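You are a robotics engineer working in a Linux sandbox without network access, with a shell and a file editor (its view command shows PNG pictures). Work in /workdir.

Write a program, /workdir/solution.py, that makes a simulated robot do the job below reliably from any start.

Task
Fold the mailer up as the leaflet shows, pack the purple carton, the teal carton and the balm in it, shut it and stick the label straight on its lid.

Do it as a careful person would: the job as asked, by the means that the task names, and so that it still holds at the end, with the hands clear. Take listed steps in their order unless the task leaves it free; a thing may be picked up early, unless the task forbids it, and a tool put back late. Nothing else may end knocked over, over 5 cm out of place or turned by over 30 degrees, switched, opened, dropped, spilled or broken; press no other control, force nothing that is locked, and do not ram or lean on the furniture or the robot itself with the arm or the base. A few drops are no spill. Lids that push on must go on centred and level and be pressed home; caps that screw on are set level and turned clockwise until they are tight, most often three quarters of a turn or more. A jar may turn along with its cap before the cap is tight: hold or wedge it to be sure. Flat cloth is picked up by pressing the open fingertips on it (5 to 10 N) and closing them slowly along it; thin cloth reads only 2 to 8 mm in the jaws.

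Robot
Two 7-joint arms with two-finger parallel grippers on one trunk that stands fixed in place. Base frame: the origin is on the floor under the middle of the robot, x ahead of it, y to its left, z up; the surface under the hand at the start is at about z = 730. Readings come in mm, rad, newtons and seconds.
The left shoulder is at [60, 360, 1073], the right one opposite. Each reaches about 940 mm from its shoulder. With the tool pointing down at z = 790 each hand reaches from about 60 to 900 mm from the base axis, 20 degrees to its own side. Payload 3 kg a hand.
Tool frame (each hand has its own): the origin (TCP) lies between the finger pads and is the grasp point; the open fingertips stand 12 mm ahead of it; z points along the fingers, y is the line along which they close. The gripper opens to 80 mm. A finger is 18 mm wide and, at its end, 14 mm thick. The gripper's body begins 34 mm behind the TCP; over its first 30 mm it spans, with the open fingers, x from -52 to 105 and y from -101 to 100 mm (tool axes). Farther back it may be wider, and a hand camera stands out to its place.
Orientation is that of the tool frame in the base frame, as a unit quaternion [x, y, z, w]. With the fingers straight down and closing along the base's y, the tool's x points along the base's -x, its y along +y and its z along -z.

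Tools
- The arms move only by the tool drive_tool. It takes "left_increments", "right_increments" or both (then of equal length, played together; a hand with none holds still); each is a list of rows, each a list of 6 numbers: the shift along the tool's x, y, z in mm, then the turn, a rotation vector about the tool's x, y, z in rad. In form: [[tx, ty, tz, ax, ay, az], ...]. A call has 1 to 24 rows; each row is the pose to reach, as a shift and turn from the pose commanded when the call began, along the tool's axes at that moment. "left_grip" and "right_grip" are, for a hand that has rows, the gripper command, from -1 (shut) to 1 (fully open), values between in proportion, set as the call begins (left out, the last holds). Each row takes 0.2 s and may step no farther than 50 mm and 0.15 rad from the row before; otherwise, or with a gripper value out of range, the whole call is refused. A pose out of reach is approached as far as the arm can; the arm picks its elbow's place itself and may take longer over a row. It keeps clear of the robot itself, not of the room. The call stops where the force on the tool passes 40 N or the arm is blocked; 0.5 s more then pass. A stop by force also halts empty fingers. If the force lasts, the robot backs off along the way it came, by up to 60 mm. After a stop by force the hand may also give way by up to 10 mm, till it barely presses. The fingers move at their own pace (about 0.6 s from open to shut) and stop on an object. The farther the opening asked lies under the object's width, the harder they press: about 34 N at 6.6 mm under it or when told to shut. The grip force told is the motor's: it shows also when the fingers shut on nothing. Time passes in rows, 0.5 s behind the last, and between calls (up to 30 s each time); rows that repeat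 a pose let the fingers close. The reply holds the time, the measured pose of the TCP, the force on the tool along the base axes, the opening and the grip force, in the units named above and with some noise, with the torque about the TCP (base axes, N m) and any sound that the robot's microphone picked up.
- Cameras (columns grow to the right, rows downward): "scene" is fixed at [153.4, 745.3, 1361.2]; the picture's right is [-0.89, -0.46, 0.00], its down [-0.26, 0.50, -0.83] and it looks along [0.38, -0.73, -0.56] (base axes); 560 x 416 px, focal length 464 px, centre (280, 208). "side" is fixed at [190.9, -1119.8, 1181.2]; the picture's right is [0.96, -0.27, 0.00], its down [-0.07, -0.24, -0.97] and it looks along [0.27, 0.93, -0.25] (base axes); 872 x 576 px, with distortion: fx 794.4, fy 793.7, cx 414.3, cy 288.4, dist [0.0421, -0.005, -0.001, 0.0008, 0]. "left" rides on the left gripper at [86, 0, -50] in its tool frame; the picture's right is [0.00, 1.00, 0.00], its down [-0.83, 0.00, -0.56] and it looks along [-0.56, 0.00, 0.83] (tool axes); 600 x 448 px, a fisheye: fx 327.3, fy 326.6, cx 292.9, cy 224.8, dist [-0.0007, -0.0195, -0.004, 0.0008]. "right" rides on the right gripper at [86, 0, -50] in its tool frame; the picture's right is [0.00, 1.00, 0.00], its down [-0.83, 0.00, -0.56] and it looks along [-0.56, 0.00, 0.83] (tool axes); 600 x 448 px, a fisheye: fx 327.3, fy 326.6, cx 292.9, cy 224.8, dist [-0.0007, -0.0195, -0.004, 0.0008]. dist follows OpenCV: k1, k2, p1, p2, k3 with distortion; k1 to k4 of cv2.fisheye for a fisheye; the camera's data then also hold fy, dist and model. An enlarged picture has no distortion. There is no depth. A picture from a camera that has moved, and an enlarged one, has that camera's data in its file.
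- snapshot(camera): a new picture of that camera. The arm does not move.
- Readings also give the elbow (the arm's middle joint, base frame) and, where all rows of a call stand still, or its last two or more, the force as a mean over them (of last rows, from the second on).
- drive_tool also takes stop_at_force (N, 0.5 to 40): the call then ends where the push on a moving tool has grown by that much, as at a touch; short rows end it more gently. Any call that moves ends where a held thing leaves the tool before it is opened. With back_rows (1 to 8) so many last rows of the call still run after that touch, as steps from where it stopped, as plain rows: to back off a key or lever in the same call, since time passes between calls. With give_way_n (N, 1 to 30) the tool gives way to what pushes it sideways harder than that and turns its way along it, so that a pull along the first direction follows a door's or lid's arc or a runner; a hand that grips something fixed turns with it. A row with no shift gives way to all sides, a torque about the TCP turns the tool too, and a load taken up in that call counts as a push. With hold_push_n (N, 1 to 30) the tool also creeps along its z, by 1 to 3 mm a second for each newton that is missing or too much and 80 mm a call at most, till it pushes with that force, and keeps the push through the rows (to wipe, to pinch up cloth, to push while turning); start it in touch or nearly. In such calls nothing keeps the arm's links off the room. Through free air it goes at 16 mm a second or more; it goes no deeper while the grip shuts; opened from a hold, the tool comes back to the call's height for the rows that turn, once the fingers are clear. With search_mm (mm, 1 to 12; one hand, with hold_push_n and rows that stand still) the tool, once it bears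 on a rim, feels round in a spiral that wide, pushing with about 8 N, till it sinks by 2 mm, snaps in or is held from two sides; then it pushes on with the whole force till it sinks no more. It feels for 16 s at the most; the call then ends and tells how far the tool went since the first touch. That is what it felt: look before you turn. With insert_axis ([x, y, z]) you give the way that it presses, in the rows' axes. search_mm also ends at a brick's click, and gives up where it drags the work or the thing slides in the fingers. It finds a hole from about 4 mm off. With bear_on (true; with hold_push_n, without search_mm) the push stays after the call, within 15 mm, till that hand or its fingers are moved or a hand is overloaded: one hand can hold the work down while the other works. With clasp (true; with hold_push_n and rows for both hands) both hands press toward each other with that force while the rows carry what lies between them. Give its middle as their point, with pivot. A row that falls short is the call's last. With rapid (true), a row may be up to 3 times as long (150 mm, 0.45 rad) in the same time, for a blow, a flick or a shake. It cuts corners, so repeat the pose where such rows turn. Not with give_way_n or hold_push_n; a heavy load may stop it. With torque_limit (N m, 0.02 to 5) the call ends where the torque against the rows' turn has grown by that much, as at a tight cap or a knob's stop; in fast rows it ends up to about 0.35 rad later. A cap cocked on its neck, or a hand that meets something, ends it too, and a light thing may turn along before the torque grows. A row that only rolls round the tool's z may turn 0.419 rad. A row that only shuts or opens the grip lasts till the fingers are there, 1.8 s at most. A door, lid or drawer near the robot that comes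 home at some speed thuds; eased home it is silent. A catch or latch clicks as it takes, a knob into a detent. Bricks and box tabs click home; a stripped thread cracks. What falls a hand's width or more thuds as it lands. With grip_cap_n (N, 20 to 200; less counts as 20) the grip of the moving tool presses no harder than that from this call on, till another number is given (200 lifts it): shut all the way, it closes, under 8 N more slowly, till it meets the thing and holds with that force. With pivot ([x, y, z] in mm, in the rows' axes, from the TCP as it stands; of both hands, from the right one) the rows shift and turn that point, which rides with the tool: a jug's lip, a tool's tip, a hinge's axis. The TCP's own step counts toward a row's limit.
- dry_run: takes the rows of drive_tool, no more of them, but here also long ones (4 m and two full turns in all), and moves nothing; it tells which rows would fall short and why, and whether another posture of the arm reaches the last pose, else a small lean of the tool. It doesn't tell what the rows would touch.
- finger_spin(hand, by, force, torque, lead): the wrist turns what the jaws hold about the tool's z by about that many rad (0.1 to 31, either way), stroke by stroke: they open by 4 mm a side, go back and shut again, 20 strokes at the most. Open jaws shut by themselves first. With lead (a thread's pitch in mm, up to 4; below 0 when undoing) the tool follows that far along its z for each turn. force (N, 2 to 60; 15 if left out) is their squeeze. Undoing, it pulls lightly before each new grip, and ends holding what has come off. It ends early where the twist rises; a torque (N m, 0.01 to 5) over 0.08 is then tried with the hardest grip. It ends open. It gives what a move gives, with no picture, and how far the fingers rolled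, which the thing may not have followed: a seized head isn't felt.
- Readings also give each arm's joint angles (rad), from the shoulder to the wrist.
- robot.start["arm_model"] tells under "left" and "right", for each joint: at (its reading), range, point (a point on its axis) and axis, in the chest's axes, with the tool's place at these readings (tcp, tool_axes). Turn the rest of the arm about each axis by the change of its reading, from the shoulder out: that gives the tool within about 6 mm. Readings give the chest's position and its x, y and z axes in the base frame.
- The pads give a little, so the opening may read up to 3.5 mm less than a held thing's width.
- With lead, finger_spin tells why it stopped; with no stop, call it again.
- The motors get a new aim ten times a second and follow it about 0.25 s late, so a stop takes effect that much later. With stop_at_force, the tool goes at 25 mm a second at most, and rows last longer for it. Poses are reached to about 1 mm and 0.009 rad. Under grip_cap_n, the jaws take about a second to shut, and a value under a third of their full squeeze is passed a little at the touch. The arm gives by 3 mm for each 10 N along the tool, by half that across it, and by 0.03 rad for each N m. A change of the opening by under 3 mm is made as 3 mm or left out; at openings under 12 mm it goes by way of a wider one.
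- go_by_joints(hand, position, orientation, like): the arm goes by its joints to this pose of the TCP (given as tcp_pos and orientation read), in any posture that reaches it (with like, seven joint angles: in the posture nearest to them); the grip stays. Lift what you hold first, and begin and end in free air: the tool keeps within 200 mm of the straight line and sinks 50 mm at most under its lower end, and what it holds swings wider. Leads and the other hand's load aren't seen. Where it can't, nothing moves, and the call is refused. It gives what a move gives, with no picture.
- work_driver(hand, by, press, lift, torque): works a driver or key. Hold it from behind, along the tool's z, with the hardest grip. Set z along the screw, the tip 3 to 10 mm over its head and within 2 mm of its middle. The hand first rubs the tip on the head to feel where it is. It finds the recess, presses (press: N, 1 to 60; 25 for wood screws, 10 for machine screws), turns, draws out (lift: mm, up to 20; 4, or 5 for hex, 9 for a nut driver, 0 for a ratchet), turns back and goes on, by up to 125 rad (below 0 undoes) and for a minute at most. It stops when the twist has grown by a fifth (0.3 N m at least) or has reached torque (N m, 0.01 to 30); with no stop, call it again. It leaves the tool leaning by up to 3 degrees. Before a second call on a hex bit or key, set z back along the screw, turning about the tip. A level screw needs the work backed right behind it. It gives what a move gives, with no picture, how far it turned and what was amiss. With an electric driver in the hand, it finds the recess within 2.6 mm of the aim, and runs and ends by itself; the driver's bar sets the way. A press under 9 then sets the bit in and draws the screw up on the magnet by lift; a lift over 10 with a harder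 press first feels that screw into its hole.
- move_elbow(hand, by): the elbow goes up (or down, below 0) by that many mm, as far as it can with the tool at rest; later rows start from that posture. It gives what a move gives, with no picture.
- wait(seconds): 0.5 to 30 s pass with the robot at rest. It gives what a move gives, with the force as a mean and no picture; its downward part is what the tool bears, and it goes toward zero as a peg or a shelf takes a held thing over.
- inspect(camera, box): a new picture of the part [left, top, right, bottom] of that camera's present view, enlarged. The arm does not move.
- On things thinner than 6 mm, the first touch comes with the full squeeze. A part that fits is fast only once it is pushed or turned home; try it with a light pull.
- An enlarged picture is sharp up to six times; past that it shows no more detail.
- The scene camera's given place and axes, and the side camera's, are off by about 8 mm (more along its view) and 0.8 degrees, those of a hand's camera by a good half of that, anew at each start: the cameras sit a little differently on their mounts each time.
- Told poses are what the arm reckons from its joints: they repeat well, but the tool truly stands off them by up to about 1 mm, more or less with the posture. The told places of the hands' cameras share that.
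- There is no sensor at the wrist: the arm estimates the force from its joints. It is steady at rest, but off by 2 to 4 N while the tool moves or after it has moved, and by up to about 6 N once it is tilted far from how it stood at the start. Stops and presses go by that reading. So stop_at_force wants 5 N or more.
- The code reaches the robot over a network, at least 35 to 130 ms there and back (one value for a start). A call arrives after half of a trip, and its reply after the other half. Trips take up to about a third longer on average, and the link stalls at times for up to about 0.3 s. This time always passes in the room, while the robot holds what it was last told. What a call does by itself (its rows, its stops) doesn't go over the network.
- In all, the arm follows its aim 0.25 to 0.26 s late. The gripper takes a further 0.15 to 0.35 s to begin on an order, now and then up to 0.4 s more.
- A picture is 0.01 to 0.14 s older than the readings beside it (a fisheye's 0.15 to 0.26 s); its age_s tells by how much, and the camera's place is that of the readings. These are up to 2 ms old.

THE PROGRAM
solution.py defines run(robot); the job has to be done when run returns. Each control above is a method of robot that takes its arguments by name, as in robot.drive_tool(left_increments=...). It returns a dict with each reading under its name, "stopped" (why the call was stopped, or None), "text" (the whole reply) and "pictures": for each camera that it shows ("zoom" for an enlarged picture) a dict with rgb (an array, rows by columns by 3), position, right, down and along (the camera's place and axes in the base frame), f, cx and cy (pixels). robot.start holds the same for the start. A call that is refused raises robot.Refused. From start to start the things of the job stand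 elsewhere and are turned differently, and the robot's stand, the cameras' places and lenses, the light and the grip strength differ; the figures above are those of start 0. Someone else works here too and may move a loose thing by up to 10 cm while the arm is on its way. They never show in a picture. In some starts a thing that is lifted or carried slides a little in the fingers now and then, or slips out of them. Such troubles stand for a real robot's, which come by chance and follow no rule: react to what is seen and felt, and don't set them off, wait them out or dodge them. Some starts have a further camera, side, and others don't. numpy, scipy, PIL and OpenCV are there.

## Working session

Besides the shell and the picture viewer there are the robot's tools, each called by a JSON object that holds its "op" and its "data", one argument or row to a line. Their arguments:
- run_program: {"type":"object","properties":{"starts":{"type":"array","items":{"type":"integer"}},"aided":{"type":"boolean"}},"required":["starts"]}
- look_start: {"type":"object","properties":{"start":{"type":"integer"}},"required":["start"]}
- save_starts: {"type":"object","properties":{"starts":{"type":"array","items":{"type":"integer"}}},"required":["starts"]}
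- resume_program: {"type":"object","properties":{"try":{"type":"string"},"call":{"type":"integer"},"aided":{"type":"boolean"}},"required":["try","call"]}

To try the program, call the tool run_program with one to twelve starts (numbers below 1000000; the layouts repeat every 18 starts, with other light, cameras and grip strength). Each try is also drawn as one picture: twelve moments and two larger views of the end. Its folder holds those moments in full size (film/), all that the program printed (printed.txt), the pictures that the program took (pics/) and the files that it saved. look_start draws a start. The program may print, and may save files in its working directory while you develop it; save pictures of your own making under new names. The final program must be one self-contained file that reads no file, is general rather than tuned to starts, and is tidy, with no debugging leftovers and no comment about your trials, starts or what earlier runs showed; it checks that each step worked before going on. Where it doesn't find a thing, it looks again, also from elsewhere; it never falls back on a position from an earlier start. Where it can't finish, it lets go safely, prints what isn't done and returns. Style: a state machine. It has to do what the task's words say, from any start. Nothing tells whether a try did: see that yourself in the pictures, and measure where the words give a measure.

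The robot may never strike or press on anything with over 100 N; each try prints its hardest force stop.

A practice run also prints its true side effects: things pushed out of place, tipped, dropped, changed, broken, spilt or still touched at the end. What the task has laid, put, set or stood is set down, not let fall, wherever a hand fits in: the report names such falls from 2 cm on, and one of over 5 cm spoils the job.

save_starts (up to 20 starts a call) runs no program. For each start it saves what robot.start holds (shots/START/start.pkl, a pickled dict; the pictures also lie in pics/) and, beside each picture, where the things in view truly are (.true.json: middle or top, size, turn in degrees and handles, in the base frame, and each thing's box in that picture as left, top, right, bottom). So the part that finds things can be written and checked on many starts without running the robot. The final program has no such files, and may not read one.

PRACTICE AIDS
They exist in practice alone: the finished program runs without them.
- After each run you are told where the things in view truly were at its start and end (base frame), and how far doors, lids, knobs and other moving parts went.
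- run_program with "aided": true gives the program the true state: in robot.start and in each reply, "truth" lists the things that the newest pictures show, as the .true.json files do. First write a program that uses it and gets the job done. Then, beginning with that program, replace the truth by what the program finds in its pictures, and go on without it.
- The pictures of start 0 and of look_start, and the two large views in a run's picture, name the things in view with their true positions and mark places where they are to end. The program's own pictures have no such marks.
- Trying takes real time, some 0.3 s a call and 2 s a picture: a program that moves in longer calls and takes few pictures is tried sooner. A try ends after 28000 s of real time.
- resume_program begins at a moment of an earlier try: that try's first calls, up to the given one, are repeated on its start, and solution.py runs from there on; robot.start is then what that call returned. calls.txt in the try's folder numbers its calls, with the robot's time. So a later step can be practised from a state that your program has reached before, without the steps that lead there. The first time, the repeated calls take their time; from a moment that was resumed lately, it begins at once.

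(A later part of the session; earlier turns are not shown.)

```bash
cd /workdir && ls && awk 'length>120' src/*.py | head; wc -l src/*.py; cat dev/build.py; cat dev/tail.py
```

```text
bak
data
dev
exp
keep
pics
runs
shots
solution.py
src
start0
v
  140 src/a_geometry.py
   75 src/b_card.py
  474 src/c_vision.py
  158 src/d_room.py
  170 src/e_arms.py
  109 src/f_poses.py
  861 src/g_job.py
 1987 total
"build.py final | [stop=state] [resume=TRY:N] [state=...] [extra=file]"
import sys,glob
a=dict(x.split('=',1) for x in sys.argv[1:] if '=' in x); F=sorted(glob.glob('/workdir/src/*.py')); parts=[open(f).read() for f in F]; src=''.join(parts)
if 'final' not in sys.argv:
    j0=sum(p.count('\n') for p in parts[:-1]); tup=lambda k:eval('('+a[k]+',)') if k in a else None
    res='/workdir/runs/%s/state_%s.pkl'%tuple(a['resume'].split(':')) if 'resume' in a else None
    src+=f"\nJOB0,JOB1={j0},{src.count(chr(10))}\nSTOP={tup('stop')!r}\nSTATE={tup('state')!r}\nRESUME={res!r}\n"+open('/workdir/dev/tail.py').read()
    if 'extra' in a: src+=open(a['extra']).read()
open('/workdir/solution.py','w').write(src); compile(src,'s','exec')


# ================= practice harness
import pickle,time,inspect,traceback
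np.set_printoptions(suppress=True,linewidth=220,formatter={'float_kind':lambda x:'%.1f'%x})
_T0=time.time()
def print(*a): open('log.txt','a').write(' '.join(str(x) for x in a)+'\n')
def detail(*a): open('moves.txt','a').write(' '.join(str(x) for x in a)+'\n')
TN={'front':'front wall','back':'back wall','lid':'lid','tuck':'tuck flap'}; SH={'front':'F','back':'B','lid':'L','tuck':'T'}
for _s in HAND:
    for _e in WALL: TN['ear',_s,_e]=f'{HAND[_s]} {WALL[_e]} ear'; SH['ear',_s,_e]=HAND[_s][0]+WALL[_e][0]+'e'
    for _k,_n in(('wing','lid wing'),('outer','outer wall'),('top','wall top'),('inner','inner wall')): TN[_k,_s]=f'{HAND[_s]} {_n}'; SH[_k,_s]=HAND[_s][0]+_k[0]
KNOWN=['t','chest position','chest axes']+[h+x for h in HAND.values() for x in ('_tcp_pos','_orientation','_ft_force','_wrist_torque','_gripper_width','_gripper_force','_joint angles','_elbow'," joints allow a turn about the tool's z of")]
class Spy:
    def __init__(s,r,n): s.r=r; s.start=r.start; s.Refused=r.Refused; s.n=n; s.tr={}; s.when={}; s.t=r.start['t']; s.job=None; s.pics=[]
    def __getattr__(s,k):
        def f(**a):
            r=getattr(s.r,k)(**a); s.n+=1; s.t=r.get('t',s.t)
            if k in('snapshot','inspect'):
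                for t in r.get('truth',[]): s.tr[t['name']]=t; s.when[t['name']]=s.n
            elif k=='dry_run': detail(s.n,'%.0f'%s.t,'dry',r['text'][:120])
            elif s.job:
                fr=[x for x in inspect.stack(0) if x.lineno>JOB0 and x.lineno<JOB1 and x.function not in('hover','<lambda>','pinch','step','run')]
                I=inv(s.job.mailer.pose) if s.job.mailer else np.eye(4); o=''
                for h in HAND:
                    if HAND[h]+'_increments' in a or a.get('hand')==HAND[h]:
                        P=frame(r[HAND[h]+'_tcp_pos'],Rotation.from_quat(r[HAND[h]+'_orientation']).as_matrix())
                        o+=f" {HAND[h][0].upper()}{np.round(moved(I@P,TIP)).astype(int)} F{np.round(I[:3,:3]@r[HAND[h]+'_ft_force']).astype(int)} w{r[HAND[h]+'_gripper_width']:.1f}"; q=r[HAND[h]+'_joint angles']
                        if max(abs(q[0]),abs(q[2]))>1.9 or k=='go_by_joints': o+=f' q{[round(x,2) for x in q]}'
                txt=[l[:160] for l in r['text'].split('\n') if l.split(':')[0] not in KNOWN and 'stops so far' not in l and 'ruth' not in l and 'mean force' not in l and l.strip()]
                detail(s.n,'%.0f'%s.t,fr[0].function if fr else '',fr[0].lineno-JOB0 if fr else 0,re.sub(r'\s+',' ',o).replace('[ ','['),*txt)
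                if txt and k!='wait' and(r['stopped'] or 'heard' in r['text'] or 'reach' in r['text'] or 'leant' in r['text']): print('   !',s.n,fr[0].function if fr else '',fr[0].lineno-JOB0 if fr else 0,*txt)
            return r
        return f
class Dev(Job):
    KEEP=('mounts','unsure')
    def save(s,state):
        d=dict(state=state,n=s.robot.n,mounts=s.mounts,unsure=s.unsure,aim=s.arms.aim,arms=(s.arms.aimed_width,s.arms.carrying),goods=[{k:v for k,v in g.__dict__.items() if k!='likeness'} for g in s.goods],mailer=s.mailer and (s.mailer.place,s.mailer.angles),room=s.room and {k:v for k,v in s.room.__dict__.items() if k!='plan'},last={k:v for k,v in s.arms.last.items() if k not in('pictures','truth')},
               extra={k:v for k,v in s.__dict__.items() if k not in('robot','arms','mounts','unsure','mailer','room','goods','views','in_hand')})
        pickle.dump(d,open(f'state_{s.robot.n}.pkl','wb'))
    def load(s,d):
        s.mounts=d['mounts']; s.unsure=d['unsure']; s.arms.aim=d['aim']; s.arms.last=d['last']; s.__dict__.update(d.get('extra',{}))
        if 'arms' in d:
            s.arms.aimed_width,s.arms.carrying=d['arms']
            if isinstance(s.arms.carrying,set): s.arms.carrying={k:None for k in s.arms.carrying}
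            for g,x in zip(s.goods,d['goods']): g.__dict__.update(x)
        if d['mailer']: s.mailer=Mailer(*d['mailer'][0],d['mailer'][1])
        if d['room']: s.room=Room(0,0); s.room.__dict__.update(d['room'])
    def shot(s):
        for c in('scene','side'):
            try: s.robot.snapshot(camera=c)
            except s.robot.Refused: pass
    def step(s,state):
        if STOP and state[:len(STOP)]==STOP: return None
        s.save(state); print(f'[{s.robot.n} {s.robot.t:.0f}s/{time.time()-_T0:.0f}]',*state)
        try: return Job.step(s,state)
        except Trouble: s.shot(); print('   shot',s.robot.n); raise
    def pictures(s,sides=(LEFT,RIGHT)):
        V=Job.pictures(s,sides); n=s.robot.n
        pickle.dump(dict(sides=sides,hands={k:(s.arms.pose(k),s.arms.width(k)) for k in HAND},mounts=s.mounts,unsure=s.unsure,mailer=s.mailer and (s.mailer.place,s.mailer.angles),truth={k:v for k,v in s.robot.tr.items() if s.robot.when[k]>n-len(sides)}),open(f'look_{n}.pkl','wb'))
        return V
    def report(s,tag,fit):
        tr=s.robot.tr; m=fit.mailer; o=f'   {tag} {s.robot.n} {m.place} s{fit.share:.2f} d{fit.doubt:.1f}'
        if 'mailer' in tr:
            t=tr['mailer']; e=m.place-[*t['centre'][:2],t['yaw']+90]; e[2]=wrap(e[2]); o+=f' err{e}'+(f" TILT{t['tilt']}" if t.get('tilt') else '')
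        for k,a in m.angles.items():
            n='mailer '+TN[k]; t=tr[n]['now'] if n in tr and s.robot.when[n]>s.robot.n-2 else None
            if (abs(a)>3 or abs(t or 0)>3) and (k in s.fresh or t is not None and abs(a-t)>7): o+=f' {SH[k]}={a:.0f}'+(f'/{t:.0f}' if t is not None else '')
        print(re.sub(r'(?<=\S) +',' ',o).replace('[ ','['))
    def locate(s,views):
        s.fresh={k for c in s.unsure for k in c[0]}; fit=Job.locate(s,views); s.report('see',fit); return fit
    def survey(s):
        r=Job.survey(s); tr=s.robot.tr
        print('   edge %.1f'%s.room.edge,'label',s.room.label,'blank',s.mailer.place,tr.get('mailer',{}).get('centre'),tr.get('mailer',{}).get('yaw',0)+90,s.mounts[1],s.mounts[-1]); return r
    def packed(s,g):
        r=Job.packed(s,g); t=s.robot.tr.get(g.name)
        print('   packed',g.name,r,t and (moved(inv(s.mailer.pose),t['centre']),t['yaw'],t['tilt'])); return r
    def grasp(s,g):
        t=s.robot.tr.get(g.name)
        if t: detail('   grasp',g.name,g.top,g.place-[*t['centre'][:2],t['yaw']],t['centre'])
        r=Job.grasp(s,g); d=inv(across(g))@r[0]
        if r[1] or apart(r[0],across(g))[0]>.1 or apart(r[0],across(g))[1]>.1: print('   special grasp',np.degrees(Rotation.from_matrix(d[:3,:3]).as_euler('ZYX')),moved(d,TIP)-TIP,'overlap %.0f'%r[1])
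        return r
    def stuck_label(s):
        p,ok=Job.stuck_label(s); print('   stuck',ok,moved(inv(s.mailer.pose),[*p[:2],0])[:2],'%.1f'%wrap(p[2]-s.mailer.place[2])); return p,ok
    def tt(s,tag,*names,cam='scene'):
        s.robot.snapshot(camera=cam); tr=s.robot.tr; t=tr['mailer']
        print('  ',tag,s.robot.n,moved(inv(s.mailer.pose),t['centre']),'yaw',t['yaw']+90,'tilt',t['tilt'],*[f"{SH[k]}={tr.get('mailer '+TN[k],{}).get('now')}" for k in names],*[(s.mailer.pose[:3,:3].T@s.arms.force(h)).astype(int) for h in HAND],s.arms.last['left_gripper_force'])
def run(robot):
    d=pickle.load(open(RESUME,'rb')) if RESUME else None
    spy=Spy(robot,d['n'] if d else 0); job=Dev(spy); spy.job=job
    try:
        if d: job.load(d)
        job.run(STATE or (d['state'] if d else ('survey',)))
    except Exception: print(traceback.format_exc())
    job.save(None); job.shot(); t=spy.tr.get('label')
    if t and job.mailer and t['centre'][2]<802: print('   label',moved(inv(job.mailer.pose),t['centre']),'turn',wrap(t['yaw']+90-job.mailer.place[2]),t.get('tilt'),t.get('foot_top_z'))
    tw=[[v['centre'] for v in t if 'towel' in v['name']] for t in(robot.start.get('truth',[]),spy.tr.values())]; print('   towel',*tw)
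    print(f'END [{spy.n} {spy.t:.0f}s/{time.time()-_T0:.0f}]')
def _lc(s):
    c=Job.see_cloth(s); print('   cloth',s.robot.n,len(c.contact),c.middle,s.robot.tr.get('pink towel',{}).get('centre')); return c
Dev.see_cloth=_lc
_fr=fit_rectangle
def fit_rectangle(*a,**k):
    r=_fr(*a,**k); detail('   rect',r[0],'%.2f'%r[1]); return r
_si=Good.share_in
def _share(s,*a): r=_si(s,*a); detail('   share',s.name,'%.2f'%r); return r
Good.share_in=_share
```

```bash
cd /workdir && cat src/g_job.py
```

```text
# ------------------------------------------------------------------------------------ the job

TRIES = 6
PEELINGS = 9
AJAR = 10  # the least opening of the lid that shows in the outline of the box


class Job:
    """The state machine. Each state does one step, checks it and names the state that follows."""

    def __init__(self, robot):
        self.robot, self.arms = robot, Arms(robot)
        self.mounts, self.gains = {s: np.zeros(6) for s in HAND}, {}
        self.mailer = self.room = None
        self.heap = self.clearing = None  # where a cloth at the blank lay, and a place for the blank away from it
        self.station = None  # where the mailer has room for the present part of the job
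        self.goods = make_goods()
        self.unsure = []  # lists of angles that creases may have had since they were last seen
        self.views, self.slant = [], 0

    def run(self, state):
        visits, troubled = Counter(), False
        while state:
            visits[state] += 1
            if visits[state] > TRIES:
                self.give_up(state)
                return
            try:
                if troubled:
                    self.recover(visits[state])
                state, troubled = self.step(state), False
            except Trouble as trouble:
                troubled = True
                print(f"{state[0]}: {trouble}")

    def step(self, state):
        return getattr(self, state[0])(*state[1:])

    def release(self):
        """Opens the fingers, unless they carry something, and takes the hands up from the work."""
        arms, paths = self.arms, {}
        for s in sorted(HAND, key=lambda s: -arms.pose(s)[2, 3]):
            if arms.pose(s)[2, 3] < TABLE + 195:
                arms.grip(s, max(30, arms.width(s) + 8))
                clear = drawn_back(arms.aim[s], 50)
                paths[s] = [clear, up(clear, max(0, TABLE + 200 - clear[2, 3]))]
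        try:
            arms.move(paths, step=25)
        except Trouble:
            for s, path in paths.items():
                try:
                    arms.go(s, path[-1], step=25)
                except Trouble:
                    arms.call("move_elbow", hand=HAND[s], by=300)
                    arms.swing(s, self.aside(s))

    def recover(self, attempt):
        """Lets go, looks anew and takes a shifted mailer back; each attempt begins in another posture."""
        self.release()
        self.arms.usual_roll = ROLLS[(attempt - 1) // 2 % len(ROLLS)]
        if self.room:
            self.observe()
        self.arms.usual_roll = ROLLS[0]
        if self.station is not None and not self.arms.carrying and self.opening() > 120:
            if not self.lies_at(self.station, 20, 8):
                self.slide_box(self.station)

    def put_back(self):
        """Takes what a hand carries back to where it was taken."""
        arms = self.arms
        for s, grasp in list(arms.carrying.items()):
            self.stand_by(-s)
            arms.go(s, arms.over(s, up(grasp, 20)))
            arms.go(s, grasp, step=10)
            arms.carrying.clear()

    def give_up(self, state):
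        for action in (self.put_back, self.release):
            try:
                action()
            except Trouble as trouble:
                print(f"letting go: {trouble}")
        print(f"Not done: {state[0].replace('_', ' ')}, and the steps after it.")

    @staticmethod
    def require(condition, trouble):
        if not condition:
            raise Trouble(trouble)

    # ------------------------------------------------------------------------------ looking

    def pictures(self, sides=(LEFT, RIGHT)):
        self.arms.rest()
        hands = {s: (self.arms.pose(s), self.arms.width(s)) for s in HAND}
        pictures = {s: self.robot.snapshot(camera=HAND[s])["pictures"][HAND[s]] for s in sides}
        return [View(picture, s, hands, self.mounts, self.gains) for s, picture in pictures.items()]

    def lookout(self, s, yaw=80, side=200, height=260):
        x, y = moved(self.mailer.pose, [40, 0, 0])[:2]
        return put(downward(-yaw * s), TIP, [np.clip(x, 450, 600), y + s * side, TABLE + height])

    @staticmethod
    def aside(s):
        return frame([480, 560 * s, TABLE + 320], downward(-50 * s))

    def withdraw(self, **where):
        """Takes both hands up and apart, to where they look at the mailer from its sides."""
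        arms, paths = self.arms, {}
        for s in sorted(HAND, key=lambda s: -arms.aim[s][2, 3]):
            goal = self.lookout(s, **where)
            if arms.twisted(s, 1.2):
                arms.go(s, arms.over(s, goal)[0])
                arms.swing(s, goal)
            path = arms.over(s, goal)[:-1]
            paths[s] = path[1:] if arms.aim[s][2, 3] > TABLE + 190 else path
        arms.move(paths, 80)
        for s in HAND:
            if arms.twisted(s, 0.22):
                arms.swing(s, arms.aim[s])

    def stand_by(self, s):
        """Takes a hand out of the other's way."""
        if apart(self.arms.aim[s], self.aside(s))[0] > 20:
            self.arms.go(s, self.arms.over(s, self.aside(s)))

    def slack(self, mailer):
        """How far each crease may be from its last known angle."""
        def lifted(name):
            return any(abs(mailer.angles[crease]) > 4 for crease in lineage(name))

        slack = {name: 6.0 if lifted(name) else 0.7 for name in mailer.angles}
        slack.update({name: 10.0 for choice in self.unsure for name in choice[0]})
        return slack

    def locate(self, views):
        """The best fit of the mailer to some views; where it is not as expected, it is searched for."""
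        def refined(guess):
            guess = best_folds(views, guess, self.unsure, self.room.cloth_body())
            return Fit(views, guess, self.slack(guess))

        fit = refined(self.mailer)
        if fit.share < 0.8:
            fit = max(fit, refined(search_mailer(views, self.mailer)), key=lambda f: f.share)
        return fit

    def observe(self):
        """Finds the mailer and its folds anew, from further viewpoints if need be."""
        self.views = []
        for where in ({}, {"yaw": 40, "side": 170, "height": 330}, {"yaw": 110, "side": 240, "height": 240}):
            self.withdraw(**where)
            self.views = self.views[-2:] + self.pictures()
            fit = self.locate(self.views)
            if fit.share > 0.65 and fit.doubt < 1.5:
                self.mailer, self.unsure = fit.mailer, []
                return
        raise Trouble("the mailer is not found")

    def confirm(self):
        """A last look before the hands touch the mailer: it must still lie where it was seen."""
        arms, known = self.arms, self.mailer.place

        def unmoved(mailer, tolerance):
            return np.hypot(*(mailer.place - known)[:2]) < tolerance and abs(mailer.place - known)[2] < 0.6 * tolerance

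        fit = Fit(self.pictures(), self.mailer, self.slack(self.mailer), reaches=(8, 5, 3, 2))
        if sum(fit.expected.values()) < 25 or fit.share > 0.45 and unmoved(fit.mailer, min(5 + 2 * fit.doubt, 11)):
            return
        poses, widths, rolls = dict(arms.aim), dict(arms.aimed_width), {s: arms.roll(s) for s in HAND}
        self.observe()
        self.require(unmoved(self.mailer, 4), "the mailer has been moved")
        for s in HAND:
            if abs(arms.roll(s) - rolls[s]) > 0.7:
                arms.swing(s, arms.aim[s], rolls[s])
        arms.both(lambda s: arms.over(s, poses[s]), widths)

    def hover(self, poses, width=None, **options):
        """Brings hands from above to poses near the mailer, and makes sure that it is still there."""
        self.arms.move({s: self.arms.over(s, pose) for s, pose in poses.items()}, width, **options)
        self.confirm()

    def pinch(self, s):
        self.arms.grip(s, 0)
        self.require(self.arms.width(s) < 14, "the fingers do not close on the board")

    def angle(self, *crease):
        return self.mailer.angles[crease if len(crease) > 1 else crease[0]]

    def expect(self, angles, *choices):
        self.mailer = self.mailer.copy(angles=angles)
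        self.unsure += choices

    # ------------------------------------------------------------------------------- states

    def survey(self):
        """Finds the blank, the table's edge and the label, and calibrates the hand cameras."""
        arms, views = self.arms, []
        for x, y, yaw, lean, z in ((400, 185, 0, 14, 360), (520, 200, 80, 0, 290)):
            arms.both(lambda s: frame([x, 90 + s * y, TABLE + z], downward(-yaw * s, lean)), 80)
            views += self.pictures()
        for s in HAND:
            self.mounts[s][:] = 0
        self.mailer = Fit(views, find_blank(views), calibrate=True).mailer
        x, y = moved(self.mailer.pose, [40, 0, 0])[:2]
        for dx, dy, yaw, z in ((-50, 150, 50, 180), (70, 210, 0, 290)):
            arms.both(lambda s: frame([max(440, x + dx), min(y, 220) + s * dy, TABLE + z], downward(-yaw * s)))
            views += self.pictures()
        fit = Fit(views, self.mailer, calibrate=True, reaches=(10, 7, 5, 3, 3, 2, 2))
        self.require(fit.share > 0.6, "the blank is not found")
        edge = find_table_edge(views)
        self.require(edge, "the table's edge is not found")
        label = find_label(views, Plan(edge, 900, -500, 700, 4))
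        self.require(label is not None, "the label is not found")
        self.mailer, self.room = fit.mailer, Room(edge, label)
        self.room.update(views, self.mailer)
        if self.room.cloth_near(self.mailer):
            self.heap = self.room.plan.points[self.room.cloth > 0].mean(0)
            cloth = self.see_cloth()
            if len(cloth.contact):
                self.heap, self.clearing = cloth.middle, self.room.way_out(self.mailer, cloth.contact)
                return ("free_blank", 0)
        return ("slide_to_edge",)

    def see_cloth(self):
        arms = self.arms
        arms.go(LEFT, arms.over(LEFT, frame([*self.heap - (40, 90), TABLE + 330], downward(0, 10))), 80)
        return Cloth(*self.pictures([LEFT]), self.mailer)

    def free_blank(self, attempt):
        """Slides the blank away from a cloth that touches it."""
        if np.hypot(*(self.mailer.place - self.clearing)[:2]) > 15:
            self.drag([self.clearing])
            self.observe()
        return ("unhook_cloth", attempt)

    def unhook_cloth(self, attempt):
        """If the cloth has come along, one hand holds the blank while the other peels the hem back onto its heap."""
        arms, blank, cloth = self.arms, self.mailer.pose, self.see_cloth()
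        if not len(cloth.contact) or attempt == PEELINGS:
            return ("replace_cloth",)
        contact, path = cloth.contact.mean(0), cloth.peeling(LEFT if attempt % 3 == 2 else RIGHT)
        back = unit(self.heap - contact)
        for beyond, z in ((45, 100), (35, 55)):
            path.append(put(path[0][:3, :3], TIP, [*self.heap + beyond * back, TABLE + z]))
        u, v, _ = moved(inv(blank), [*contact - 200 * back, TABLE])
        hold = touching(downward(90, 8, -15), moved(blank, [np.clip(u, -95, 230), np.clip(v, -70, 70), CARD]))
        self.hover({LEFT: up(path[0], 90), RIGHT: up(hold, 90)}, {LEFT: 50, RIGHT: 0})
        arms.move({LEFT: up(path[0], 25), RIGHT: up(hold, 20)}, step=12)
        arms.go(LEFT, path[0], step=4, stop_at_force=18)
        arms.grip(LEFT, 0)
        arms.go(LEFT, path[1])
        arms.press(RIGHT, hold, 9)
        arms.pull(LEFT, path[2:], 8)
        arms.go(RIGHT, [up(hold, 30), self.lookout(RIGHT)])
        self.drop_cloth()
        self.observe()
        return ("free_blank", attempt + 1)

    def drop_cloth(self):
        """Lets the cloth go; while it clings to a finger, the fingers shut and open again low over its heap."""
        arms = self.arms
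        high = up(arms.aim[LEFT], TABLE + 240 - arms.aim[LEFT][2, 3])
        for _ in range(TRIES):
            arms.grip(LEFT, 80)
            arms.go(LEFT, high, step=20)
            if not self.pictures([LEFT])[0].draped(arms.pose(LEFT), arms.width(LEFT)):
                return
            high = frame([*self.heap, high[2, 3]], high[:3, :3])
            arms.go(LEFT, [high, up(high, -120)], step=20)
            arms.grip(LEFT, 0)
        raise Trouble("the cloth clings to a finger")

    def replace_cloth(self):
        """Draws a cloth that has been dragged along back to where it lay."""
        arms = self.arms
        for _ in range(3):
            cloth = self.see_cloth()
            shift = self.heap - cloth.middle
            if not cloth.patch.any() or np.linalg.norm(shift) < 30:
                break
            start, end = (put(downward(0), TIP, [*place, TABLE + 30])
                          for place in (cloth.middle, self.heap + 10 * unit(shift)))
            arms.go(LEFT, up(start, 50), 50)
            arms.go(LEFT, up(start, -24), step=6, stop_at_force=8)
            arms.grip(LEFT, 0)
            arms.pull(LEFT, [start, end], 14)
            self.drop_cloth()
        self.room.forget_under(cloth)
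        self.observe()
        self.room.update(self.views, self.mailer)
        return ("slide_to_edge",)

    def slide_to_edge(self):
        """Slides the blank square to the robot, with its front wall over the table's edge."""
        edge = self.room.edge
        for _ in range(10):
            goal = self.room.best_place("front", x_range=(edge + 80, edge + 110))
            x, y, yaw = self.mailer.place
            overhang = edge - moved(self.mailer.pose, [-LID_HINGE, -42, 0])[0]
            if abs(wrap(yaw)) < 4 and 9 < overhang < 50 and abs(x - goal[0]) < 25 and abs(y - goal[1]) < 20:
                return ("fold_front",)
            self.drag(self.room.route(self.mailer.place, goal)[1:6])
            self.observe()
            self.room.update(self.views, self.mailer)
        raise Trouble("the blank does not follow the fingers")

    def drag(self, places):
        arms, start = self.arms, self.mailer.place
        across = spin((0, 0, 1), -start[2] - wrap(places[-1][2] - start[2]) / 2)

        def hand(s, place, z):
            return on_table(*place) @ frame([30, 0, 0], across) @ touching(downward(-90 * s, 8), [0, s * 130, z])

        self.hover({s: hand(s, start, 90) for s in HAND}, 0)
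        arms.both(lambda s: hand(s, start, 10), step=12)
        arms.both(lambda s: hand(s, start, -2), step=3)
        arms.both(lambda s: [hand(s, place, -2) for place in places], step=8, turn=0.03)
        self.mailer = self.mailer.copy(places[-1])
        arms.both(lambda s: hand(s, places[-1], 60))

    def fold_front(self):
        """One hand holds the blank down; a finger of the other lifts the front wall and overbends it."""
        if self.angle("front") > 76:
            return ("make_room", "lid", "fold_wings")
        if self.angle("front") < 12 and moved(self.mailer.pose, [-LID_HINGE, -42, 0])[0] > self.room.edge - 6:
            return ("slide_to_edge",)
        arms, box, gap, start = self.arms, self.mailer.pose, 56, max(0, self.angle("front") - 5)
< truncated lines 328-565 >
...""
        arms, box = self.arms, self.mailer.pose

        def wall(z, rock=0):
            return box @ put(downward(0, rock), TIP, [0, s * 94.7, z])

        arms.go(s, [wall(z) for z in (24, 24, 25, 26)], 0)
        for _ in range(5):
            if arms.width(s) < 10.5:
                break
            arms.go(s, [wall(26, rock) for rock in (4, -4, 0)], turn=0.05)
        arms.go(s, [wall(24)] * 2, grip_cap_n=20)
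        for _ in range(3):
            rocking = [arms.aim[s] @ about((0, 1, 0), TIP, a) for a in (0, 0, 0, 0, 0, 0, 2, 4, 2, 0, -2, -4, -2, 0)]
            arms.go(s, rocking, hold_push_n=26)
            arms.aim[s] = up(arms.pose(s), -arms.force(s)[2] / STIFFNESS)
            if "click" in arms.last["text"]:
                break
        arms.go(s, wall(18), step=5, grip_cap_n=200)
        if held:
            self.step_aside(-s)
        arms.grip(s, 26)
        arms.go(s, wall(100))

    def approach(self, good):
        """Looks for one of the goods, brings the hand over it and makes sure that it is still there."""
        arms, plan, y = self.arms, Plan(self.room.edge, 950, -480, 350, 3), self.mailer.place[1] - 310
        lookouts = [(680, y, 0), (680, y, 120), (560, y, -50), (720, y, 60), (480, y, 30)]
        lookouts.insert(0 if good.lifted else 3, (490, y + 100, 0))
        for *place, yaw in lookouts:
            arms.go(RIGHT, arms.over(RIGHT, frame([*place, TABLE + 290], downward(yaw))), 80)
            if good.find(*self.pictures([RIGHT]), plan, self.mailer):
                arms.go(RIGHT, arms.over(RIGHT, up(across(good), 100), TABLE + 170), 42, grip_cap_n=20)
                if good.shows(*self.pictures([RIGHT]), 8):
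                    return
        raise Trouble(f"the {good.name} is not found")

    def packed(self, good):
        """Looks into the box, if need be from a second side, as a top may glare."""
        arms = self.arms
        for yaw, v in ((0, 0), (70, -40)):
            arms.go(RIGHT, arms.over(RIGHT, self.mailer.pose @ put(downward(yaw), TIP, [10, v, 195])), 80)
            if good.share_in(*self.pictures([RIGHT]), self.mailer) > 0.35:
                return True
        return False

    def grasp(self, good):
        """The best grasp that the arm reaches, and how far the box is in its way."""
        for grasp, overlap in grasps(good, self.mailer.pose, on_table(*self.room.label)):
            if self.arms.reaches(RIGHT, self.arms.over(RIGHT, grasp, TABLE + 140)):
                return grasp, overlap
        raise Trouble(f"the {good.name} is out of reach")

    def pick(self, number):
        """Takes one of the goods by its sides and lifts it, unless it lies in the box."""
        arms, good = self.arms, self.goods[number]
        self.stand_by(LEFT)
        if good.lifted and self.packed(good):
            return ("pick", number + 1) if good is not self.goods[-1] else ("make_room", "shutting", "crease_tuck")
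        self.approach(good)
        grasp, overlap = self.grasp(good)
        if overlap:
            self.slide_box(self.mailer.place + (0, overlap + 10, 0))
            return ("pick", number)
        good.offset = moved(inv(grasp) @ across(good), TIP)[0]
        arms.go(RIGHT, arms.over(RIGHT, up(grasp, 35), TABLE + 140))
        self.require(good.shows(*self.pictures([RIGHT]), 5), f"the {good.name} has been moved")
        arms.go(RIGHT, grasp, step=10, stop_at_force=10)
        arms.grip(RIGHT, 0)
        self.require(abs(arms.width(RIGHT) - good.size[1]) < 8, f"the {good.name} is not in the fingers")
        good.lifted, arms.carrying[RIGHT] = True, grasp
        return ("lay_in", number)

    def lay_in(self, number):
        """Carries the held thing round the open lid and sets it down in its berth."""
        arms, good = self.arms, self.goods[number]
        if RIGHT in arms.carrying and arms.width(RIGHT) > 15:
            berth, beside = (self.mailer.pose @ put(downward(0), TIP, place)
                             for place in ([3 + good.offset, good.berth, 23.5], [10, -165, 110]))
            arms.go(RIGHT, arms.over(RIGHT, beside, TABLE + 122) + [up(berth, 87)], step=30)
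            self.confirm()
            arms.go(RIGHT, up(berth, 30), step=25)
            arms.go(RIGHT, berth, step=10, stop_at_force=12)
        arms.carrying.clear()
        arms.grip(RIGHT, 33)
        arms.go(RIGHT, up(arms.aim[RIGHT], 70))
        return ("pick", number)

    def opening(self):
        return 180 - self.angle("back") - self.angle("lid")

    def hold_box(self, other, width):
        """The right hand pinches the right side wall while the left comes to a pose."""
        arms, hold = self.arms, self.mailer.pose @ put(downward(0, -20), TIP, [-38, -94.7, 40])
        self.hover({RIGHT: drawn_back(hold, 80), LEFT: other}, {RIGHT: 30, LEFT: width}, grip_cap_n=200)
        arms.go(RIGHT, hold, step=15)
        self.pinch(RIGHT)
        arms.go(RIGHT, up(hold, -2))

    def crease_tuck(self):
        """Lifts the lid by its tuck flap, pinches the flap and bends it over."""
        self.observe()
        if self.angle("tuck") > 50:
            return ("shut_lid",)
        arms, box, gap, v = self.arms, self.mailer.pose, 56, 40

        def far(point, lean):
            return box @ lid_finger(point, v, gap / 2, lean)

        def ramp(opening, lean):
            return far(on_tuck(opening, 0, 56) - 15 * lid_way(90 + lean), lean)

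        def pinch(opening, fold):
            return box @ lid_finger(on_tuck(opening, fold, 35, 0), v, 0, opening - fold - 90)

        self.hold_box(far((250, 170), 10), gap)
        arms.go(LEFT, far((250, 100), 25))
        self.expect({"tuck": 71, "lid": -73}, sweep_of("lid", -100, -40), sweep_of("tuck", 0, 90, 15))
        lifting = [ramp(*p) for p in ((183, 28), (170, 30), (160, 34), (150, 38))]
        arms.go(LEFT, [far((248, 45), 28), *lifting, pinch(131, 0)], step=12)
        self.pinch(LEFT)
        arms.go(LEFT, [pinch(*p) for p in ((138, 15), (146, 32), (154, 50), (162, 70))], step=12, turn=0.1)
        self.step_aside(RIGHT, 26)
        arms.go(LEFT, [pinch(*p) for p in ((168, 90), (173, 108), (176, 126))], step=12, turn=0.1)
        arms.wait(3)
        arms.go(LEFT, [pinch(168, 100), pinch(160, 75)], step=12)
        arms.grip(LEFT, 30)
        arms.go(LEFT, drawn_back(arms.aim[LEFT], 50))
        self.observe()
        self.require(self.angle("tuck") > 50, "the tuck flap is not creased")
        return ("shut_lid",)

    def shut_lid(self):
        """Brings the lid over by its tuck flap, steers the flap behind the front wall and presses the lid home."""
        if self.opening() < 25:
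            return ("press_lid", "take_label")
        arms, box = self.arms, self.mailer.pose

        def behind(opening, fold, v=40.0):
            return box @ lid_finger(on_tuck(opening, fold, 44), v, -20 - FINGER)

        def hooked(opening, fold, v, gap=40):
            return box @ lid_finger(on_tuck(opening, fold, 31), v, -gap / 2)

        def astride(opening, fold, on_flap, on_top):
            flap, top = on_tuck(opening, fold, on_flap), on_lid(opening, on_top)
            return box @ lid_finger((flap + top) / 2, 32, 0, -bearing(top - flap)), np.linalg.norm(top - flap)

        def pressing(opening, gap):
            return box @ lid_finger(on_lid(opening, 62), 32, gap / 2)

        opening, fold = self.opening(), self.angle("tuck")
        if opening > 104:
            start = min(opening + 4, 170)
            self.hold_box(up(behind(start, 55), 60), 40)
            arms.go(LEFT, behind(start, 55), step=15)
            path = ((168, 72), (165, 85), (160, 94), (153, 102), (145, 102), (130, 102), (115, 102), (103, 102))
            pushing = [behind(*p) for p in path if p[0] < start]
            arms.go(LEFT, pushing + [hooked(101, 102, 40), hooked(90, 102, 40)], step=10)
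            self.step_aside(RIGHT, 26)
        else:
            start = hooked(opening + 2, fold - 10, 36)
            self.hover({LEFT: up(start, 50), RIGHT: self.lookout(RIGHT, side=280)}, {LEFT: 40})
            arms.go(LEFT, start, step=10)
        self.expect({"lid": 90, "back": 90, "tuck": 89}, sweep_of("lid", -90, 90), sweep_of("tuck", 60, 100))
        path = ((85, 101, 40), (78, 96, 37), (70, 90, 34), (62, 86, 32))
        arms.go(LEFT, [hooked(*p) for p in path if p[0] < opening] or arms.aim[LEFT], step=10)
        stop = box @ put(spin((1, 0, 0), 24) @ downward(180, 38), [-9, 0, 12], [64, -33, 40])
        beside = [frame(box[:3, :3] @ shift) @ stop for shift in ((25, -190, 90), (25, -60, 35), (13, 0, 2))]
        away = box @ frame([110, -270, 230], downward(130))
        arms.swing(RIGHT, away)
        arms.go(RIGHT, beside, 80)
        arms.go(RIGHT, stop, step=5)
        arms.go(LEFT, [hooked(min(60, opening), 96, 32, 44), hooked(min(55, opening), 104, 32, 44)], 44, step=10)
        for shape in ((50, 110, 34, 38), (40, 116, 34, 48), (33, 118, 34, 55), (26, 118, 32, 60), (19, 114, 29, 62)):
            pose, gap = astride(*shape)
            arms.go(LEFT, pose, gap, step=5)
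        arms.go(LEFT, pressing(17, gap + 14), gap + 14, step=5)
        arms.go(LEFT, [pressing(a, 80) for a in (17, 16, 14, 10, 5, 0, -2, -4)], 80, step=4)
        arms.wait(3)
        arms.go(LEFT, pressing(3, 80), step=2)
        arms.go(LEFT, up(arms.aim[LEFT], 120))
        arms.go(RIGHT, beside[::-1] + [away])
        self.observe()
        self.require(self.opening() < AJAR, "the lid does not stay shut")
        return ("take_label",)

    def press_lid(self, *then):
        """Presses a lid home that stands ajar."""
        if self.opening() >= AJAR:
            arms, box = self.arms, self.mailer.pose
            path = [box @ lid_finger(on_lid(a, 25), 40, 0) for a in (self.opening() + 10, 0, -3)]
            self.hover({LEFT: up(path[0], 40)}, 0)
            arms.go(LEFT, path, step=4)
            arms.wait(3)
            arms.go(LEFT, path[::-1], step=4)
            self.expect({"lid": 90, "back": 90}, sweep_of("lid", 40, 90))
            self.observe()
            self.require(self.opening() < AJAR, "the lid does not stay shut")
        return then

    def see_label(self):
        """Finds the label from close above; where it is not there, it is sought from higher up."""
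        arms, close = self.arms, True
        for _ in range(4):
            x, y, yaw = self.room.label
            lookout = put(downward(yaw - 90), TIP, [x + 30, y + 30, TABLE + 210])
            arms.go(LEFT, arms.over(LEFT, lookout if close else frame([60, 60, 110]) @ lookout), 40)
            found = find_label(self.pictures([LEFT]), Plan(x - 200, x + 200, y - 200, y + 200, 3))
            if found is not None:
                self.room.label = found
                if close and math.dist(found[:2], (x, y)) < 25:
                    return on_table(*found, TABLE + LABEL_HEIGHT)
            close = found is not None
        raise Trouble("the label is not found")

    def take_label(self):
        """Pinches the label's free end and peels it off the feeder."""
        arms = self.arms
        self.stand_by(RIGHT)
        arms.swing(RIGHT, frame([-80, -240, 0]) @ self.aside(RIGHT), roll=1.2)  # its shoulder gives the left wrist room
        label = self.see_label()
        for self.slant in (0, 8, 14, 17, 20):
            grasp = label @ label_pinch([-31, 0, 0], self.slant)
            if arms.reaches(LEFT, [frame([-4, -4, z]) @ grasp for z in (70, 0)]):
                break
        arms.go(LEFT, [up(grasp, 70), up(grasp, 35)], 62)
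        arms.go(LEFT, grasp, step=10)
        arms.grip(LEFT, 0, grip_cap_n=20)
        arms.go(LEFT, up(grasp, 70), step=5)
        carried = self.mailer.pose @ label_pinch([*LABEL_BERTH, 200], self.slant)
        arms.go(LEFT, [frame([40, 40, 125]) @ grasp, carried])
        arms.swing(RIGHT, self.aside(RIGHT))
        arms.go(RIGHT, arms.over(RIGHT, self.mailer.pose @ BESIDE_LID))
        _, contrast = fit_rectangle(self.pictures([RIGHT]), self.room.label, LABEL, label[2, 3], overhang=FREE_END)
        self.require(contrast < ON_FEEDER, "the label is still on the feeder")
        arms.carrying[LEFT] = grasp
        return ("lay_label",)

    def lay_label(self):
        """Lays the label on the lid from its far end on, pins it and draws the fingers out from under it."""
        arms, box, (u, v) = self.arms, self.mailer.pose, LABEL_BERTH
        if LEFT not in arms.carrying:
            return ("press_label",)

        def laying(back, height):
            return box @ label_pinch([u + 45 - back, v + 1, LID_TOP - 0.5 + height + 6.5 * sin(self.slant)], self.slant)

        pin, away = box @ touching(downward(180, 38, -15), [u + 23, v, LID_TOP]), box @ BESIDE_LID
        beside = [frame(box[:3, :3] @ shift) @ pin for shift in ((60, -120, 90), (20, -20, 30))]
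        arms.go(RIGHT, arms.over(RIGHT, away))
        self.confirm()
        if arms.forearm(LEFT) > -1:  # the wrist bends far enough to one side only
            arms.swing(LEFT, laying(49, 160), roll=0, forearm=-2)
        arms.go(LEFT, [laying(49, 120), laying(49, 70)])
        arms.go(LEFT, [laying(*p) for p in ((49, 58), (53, 53), (61, 44), (67, 33), (71, 22), (73, 12))], step=5)
        arms.go(RIGHT, beside + [up(pin, 8)], 0)
        arms.go(RIGHT, up(pin, -4), step=3)
        arms.carrying.clear()
        arms.go(LEFT, [laying(73, 12), laying(70, 15), laying(67.5, 17.5)], 16)
        arms.go(LEFT, laying(100, 17.5), step=3)
        arms.go(LEFT, [laying(115, 50), laying(100, 150)], step=20)
        arms.go(RIGHT, [up(pin, 12)] + beside[::-1] + [away])
        self.observe()
        return ("press_label",)

    def stuck_label(self):
        """(x, y, yaw) of the label on the lid, or else of its berth, and whether it shows there."""
        guess = [*moved(self.mailer.pose, [*LABEL_BERTH, 0])[:2], self.mailer.place[2]]
        place, contrast = fit_rectangle(self.views, guess, LABEL, TABLE + LID_TOP, 20, np.arange(-20, 20.5))
        return (place, True) if contrast > ON_LID else (guess, False)

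    def press_label(self):
        """Presses the label down all along its length."""
        arms, label = self.arms, on_table(*self.stuck_label()[0])
        spots = [label @ put(downward(180), TIP, [along, 0, LID_TOP - 0.5]) for along in (36, 18, 0, -18, -37)]
        arms.go(RIGHT, arms.over(RIGHT, up(spots[0], 40)), 18)
        for spot in spots:
            arms.go(RIGHT, [up(spot, 20), up(spot, 8)], step=20)
            arms.go(RIGHT, [up(spot, -4)] * 2, step=4)
            arms.go(RIGHT, up(spot, 20))
        return ("check",)

    def check(self):
        """A last look at the lid and the label."""
        self.observe()
        if self.opening() >= AJAR:
            return ("press_lid", "check")
        place, shows = self.stuck_label()
        if not shows:
            return ("take_label",)
        self.require(abs(wrap(place[2] - self.mailer.place[2])) < 5, "the label is askew")
        return None


def run(robot):
    Job(robot).run(("survey",))
```

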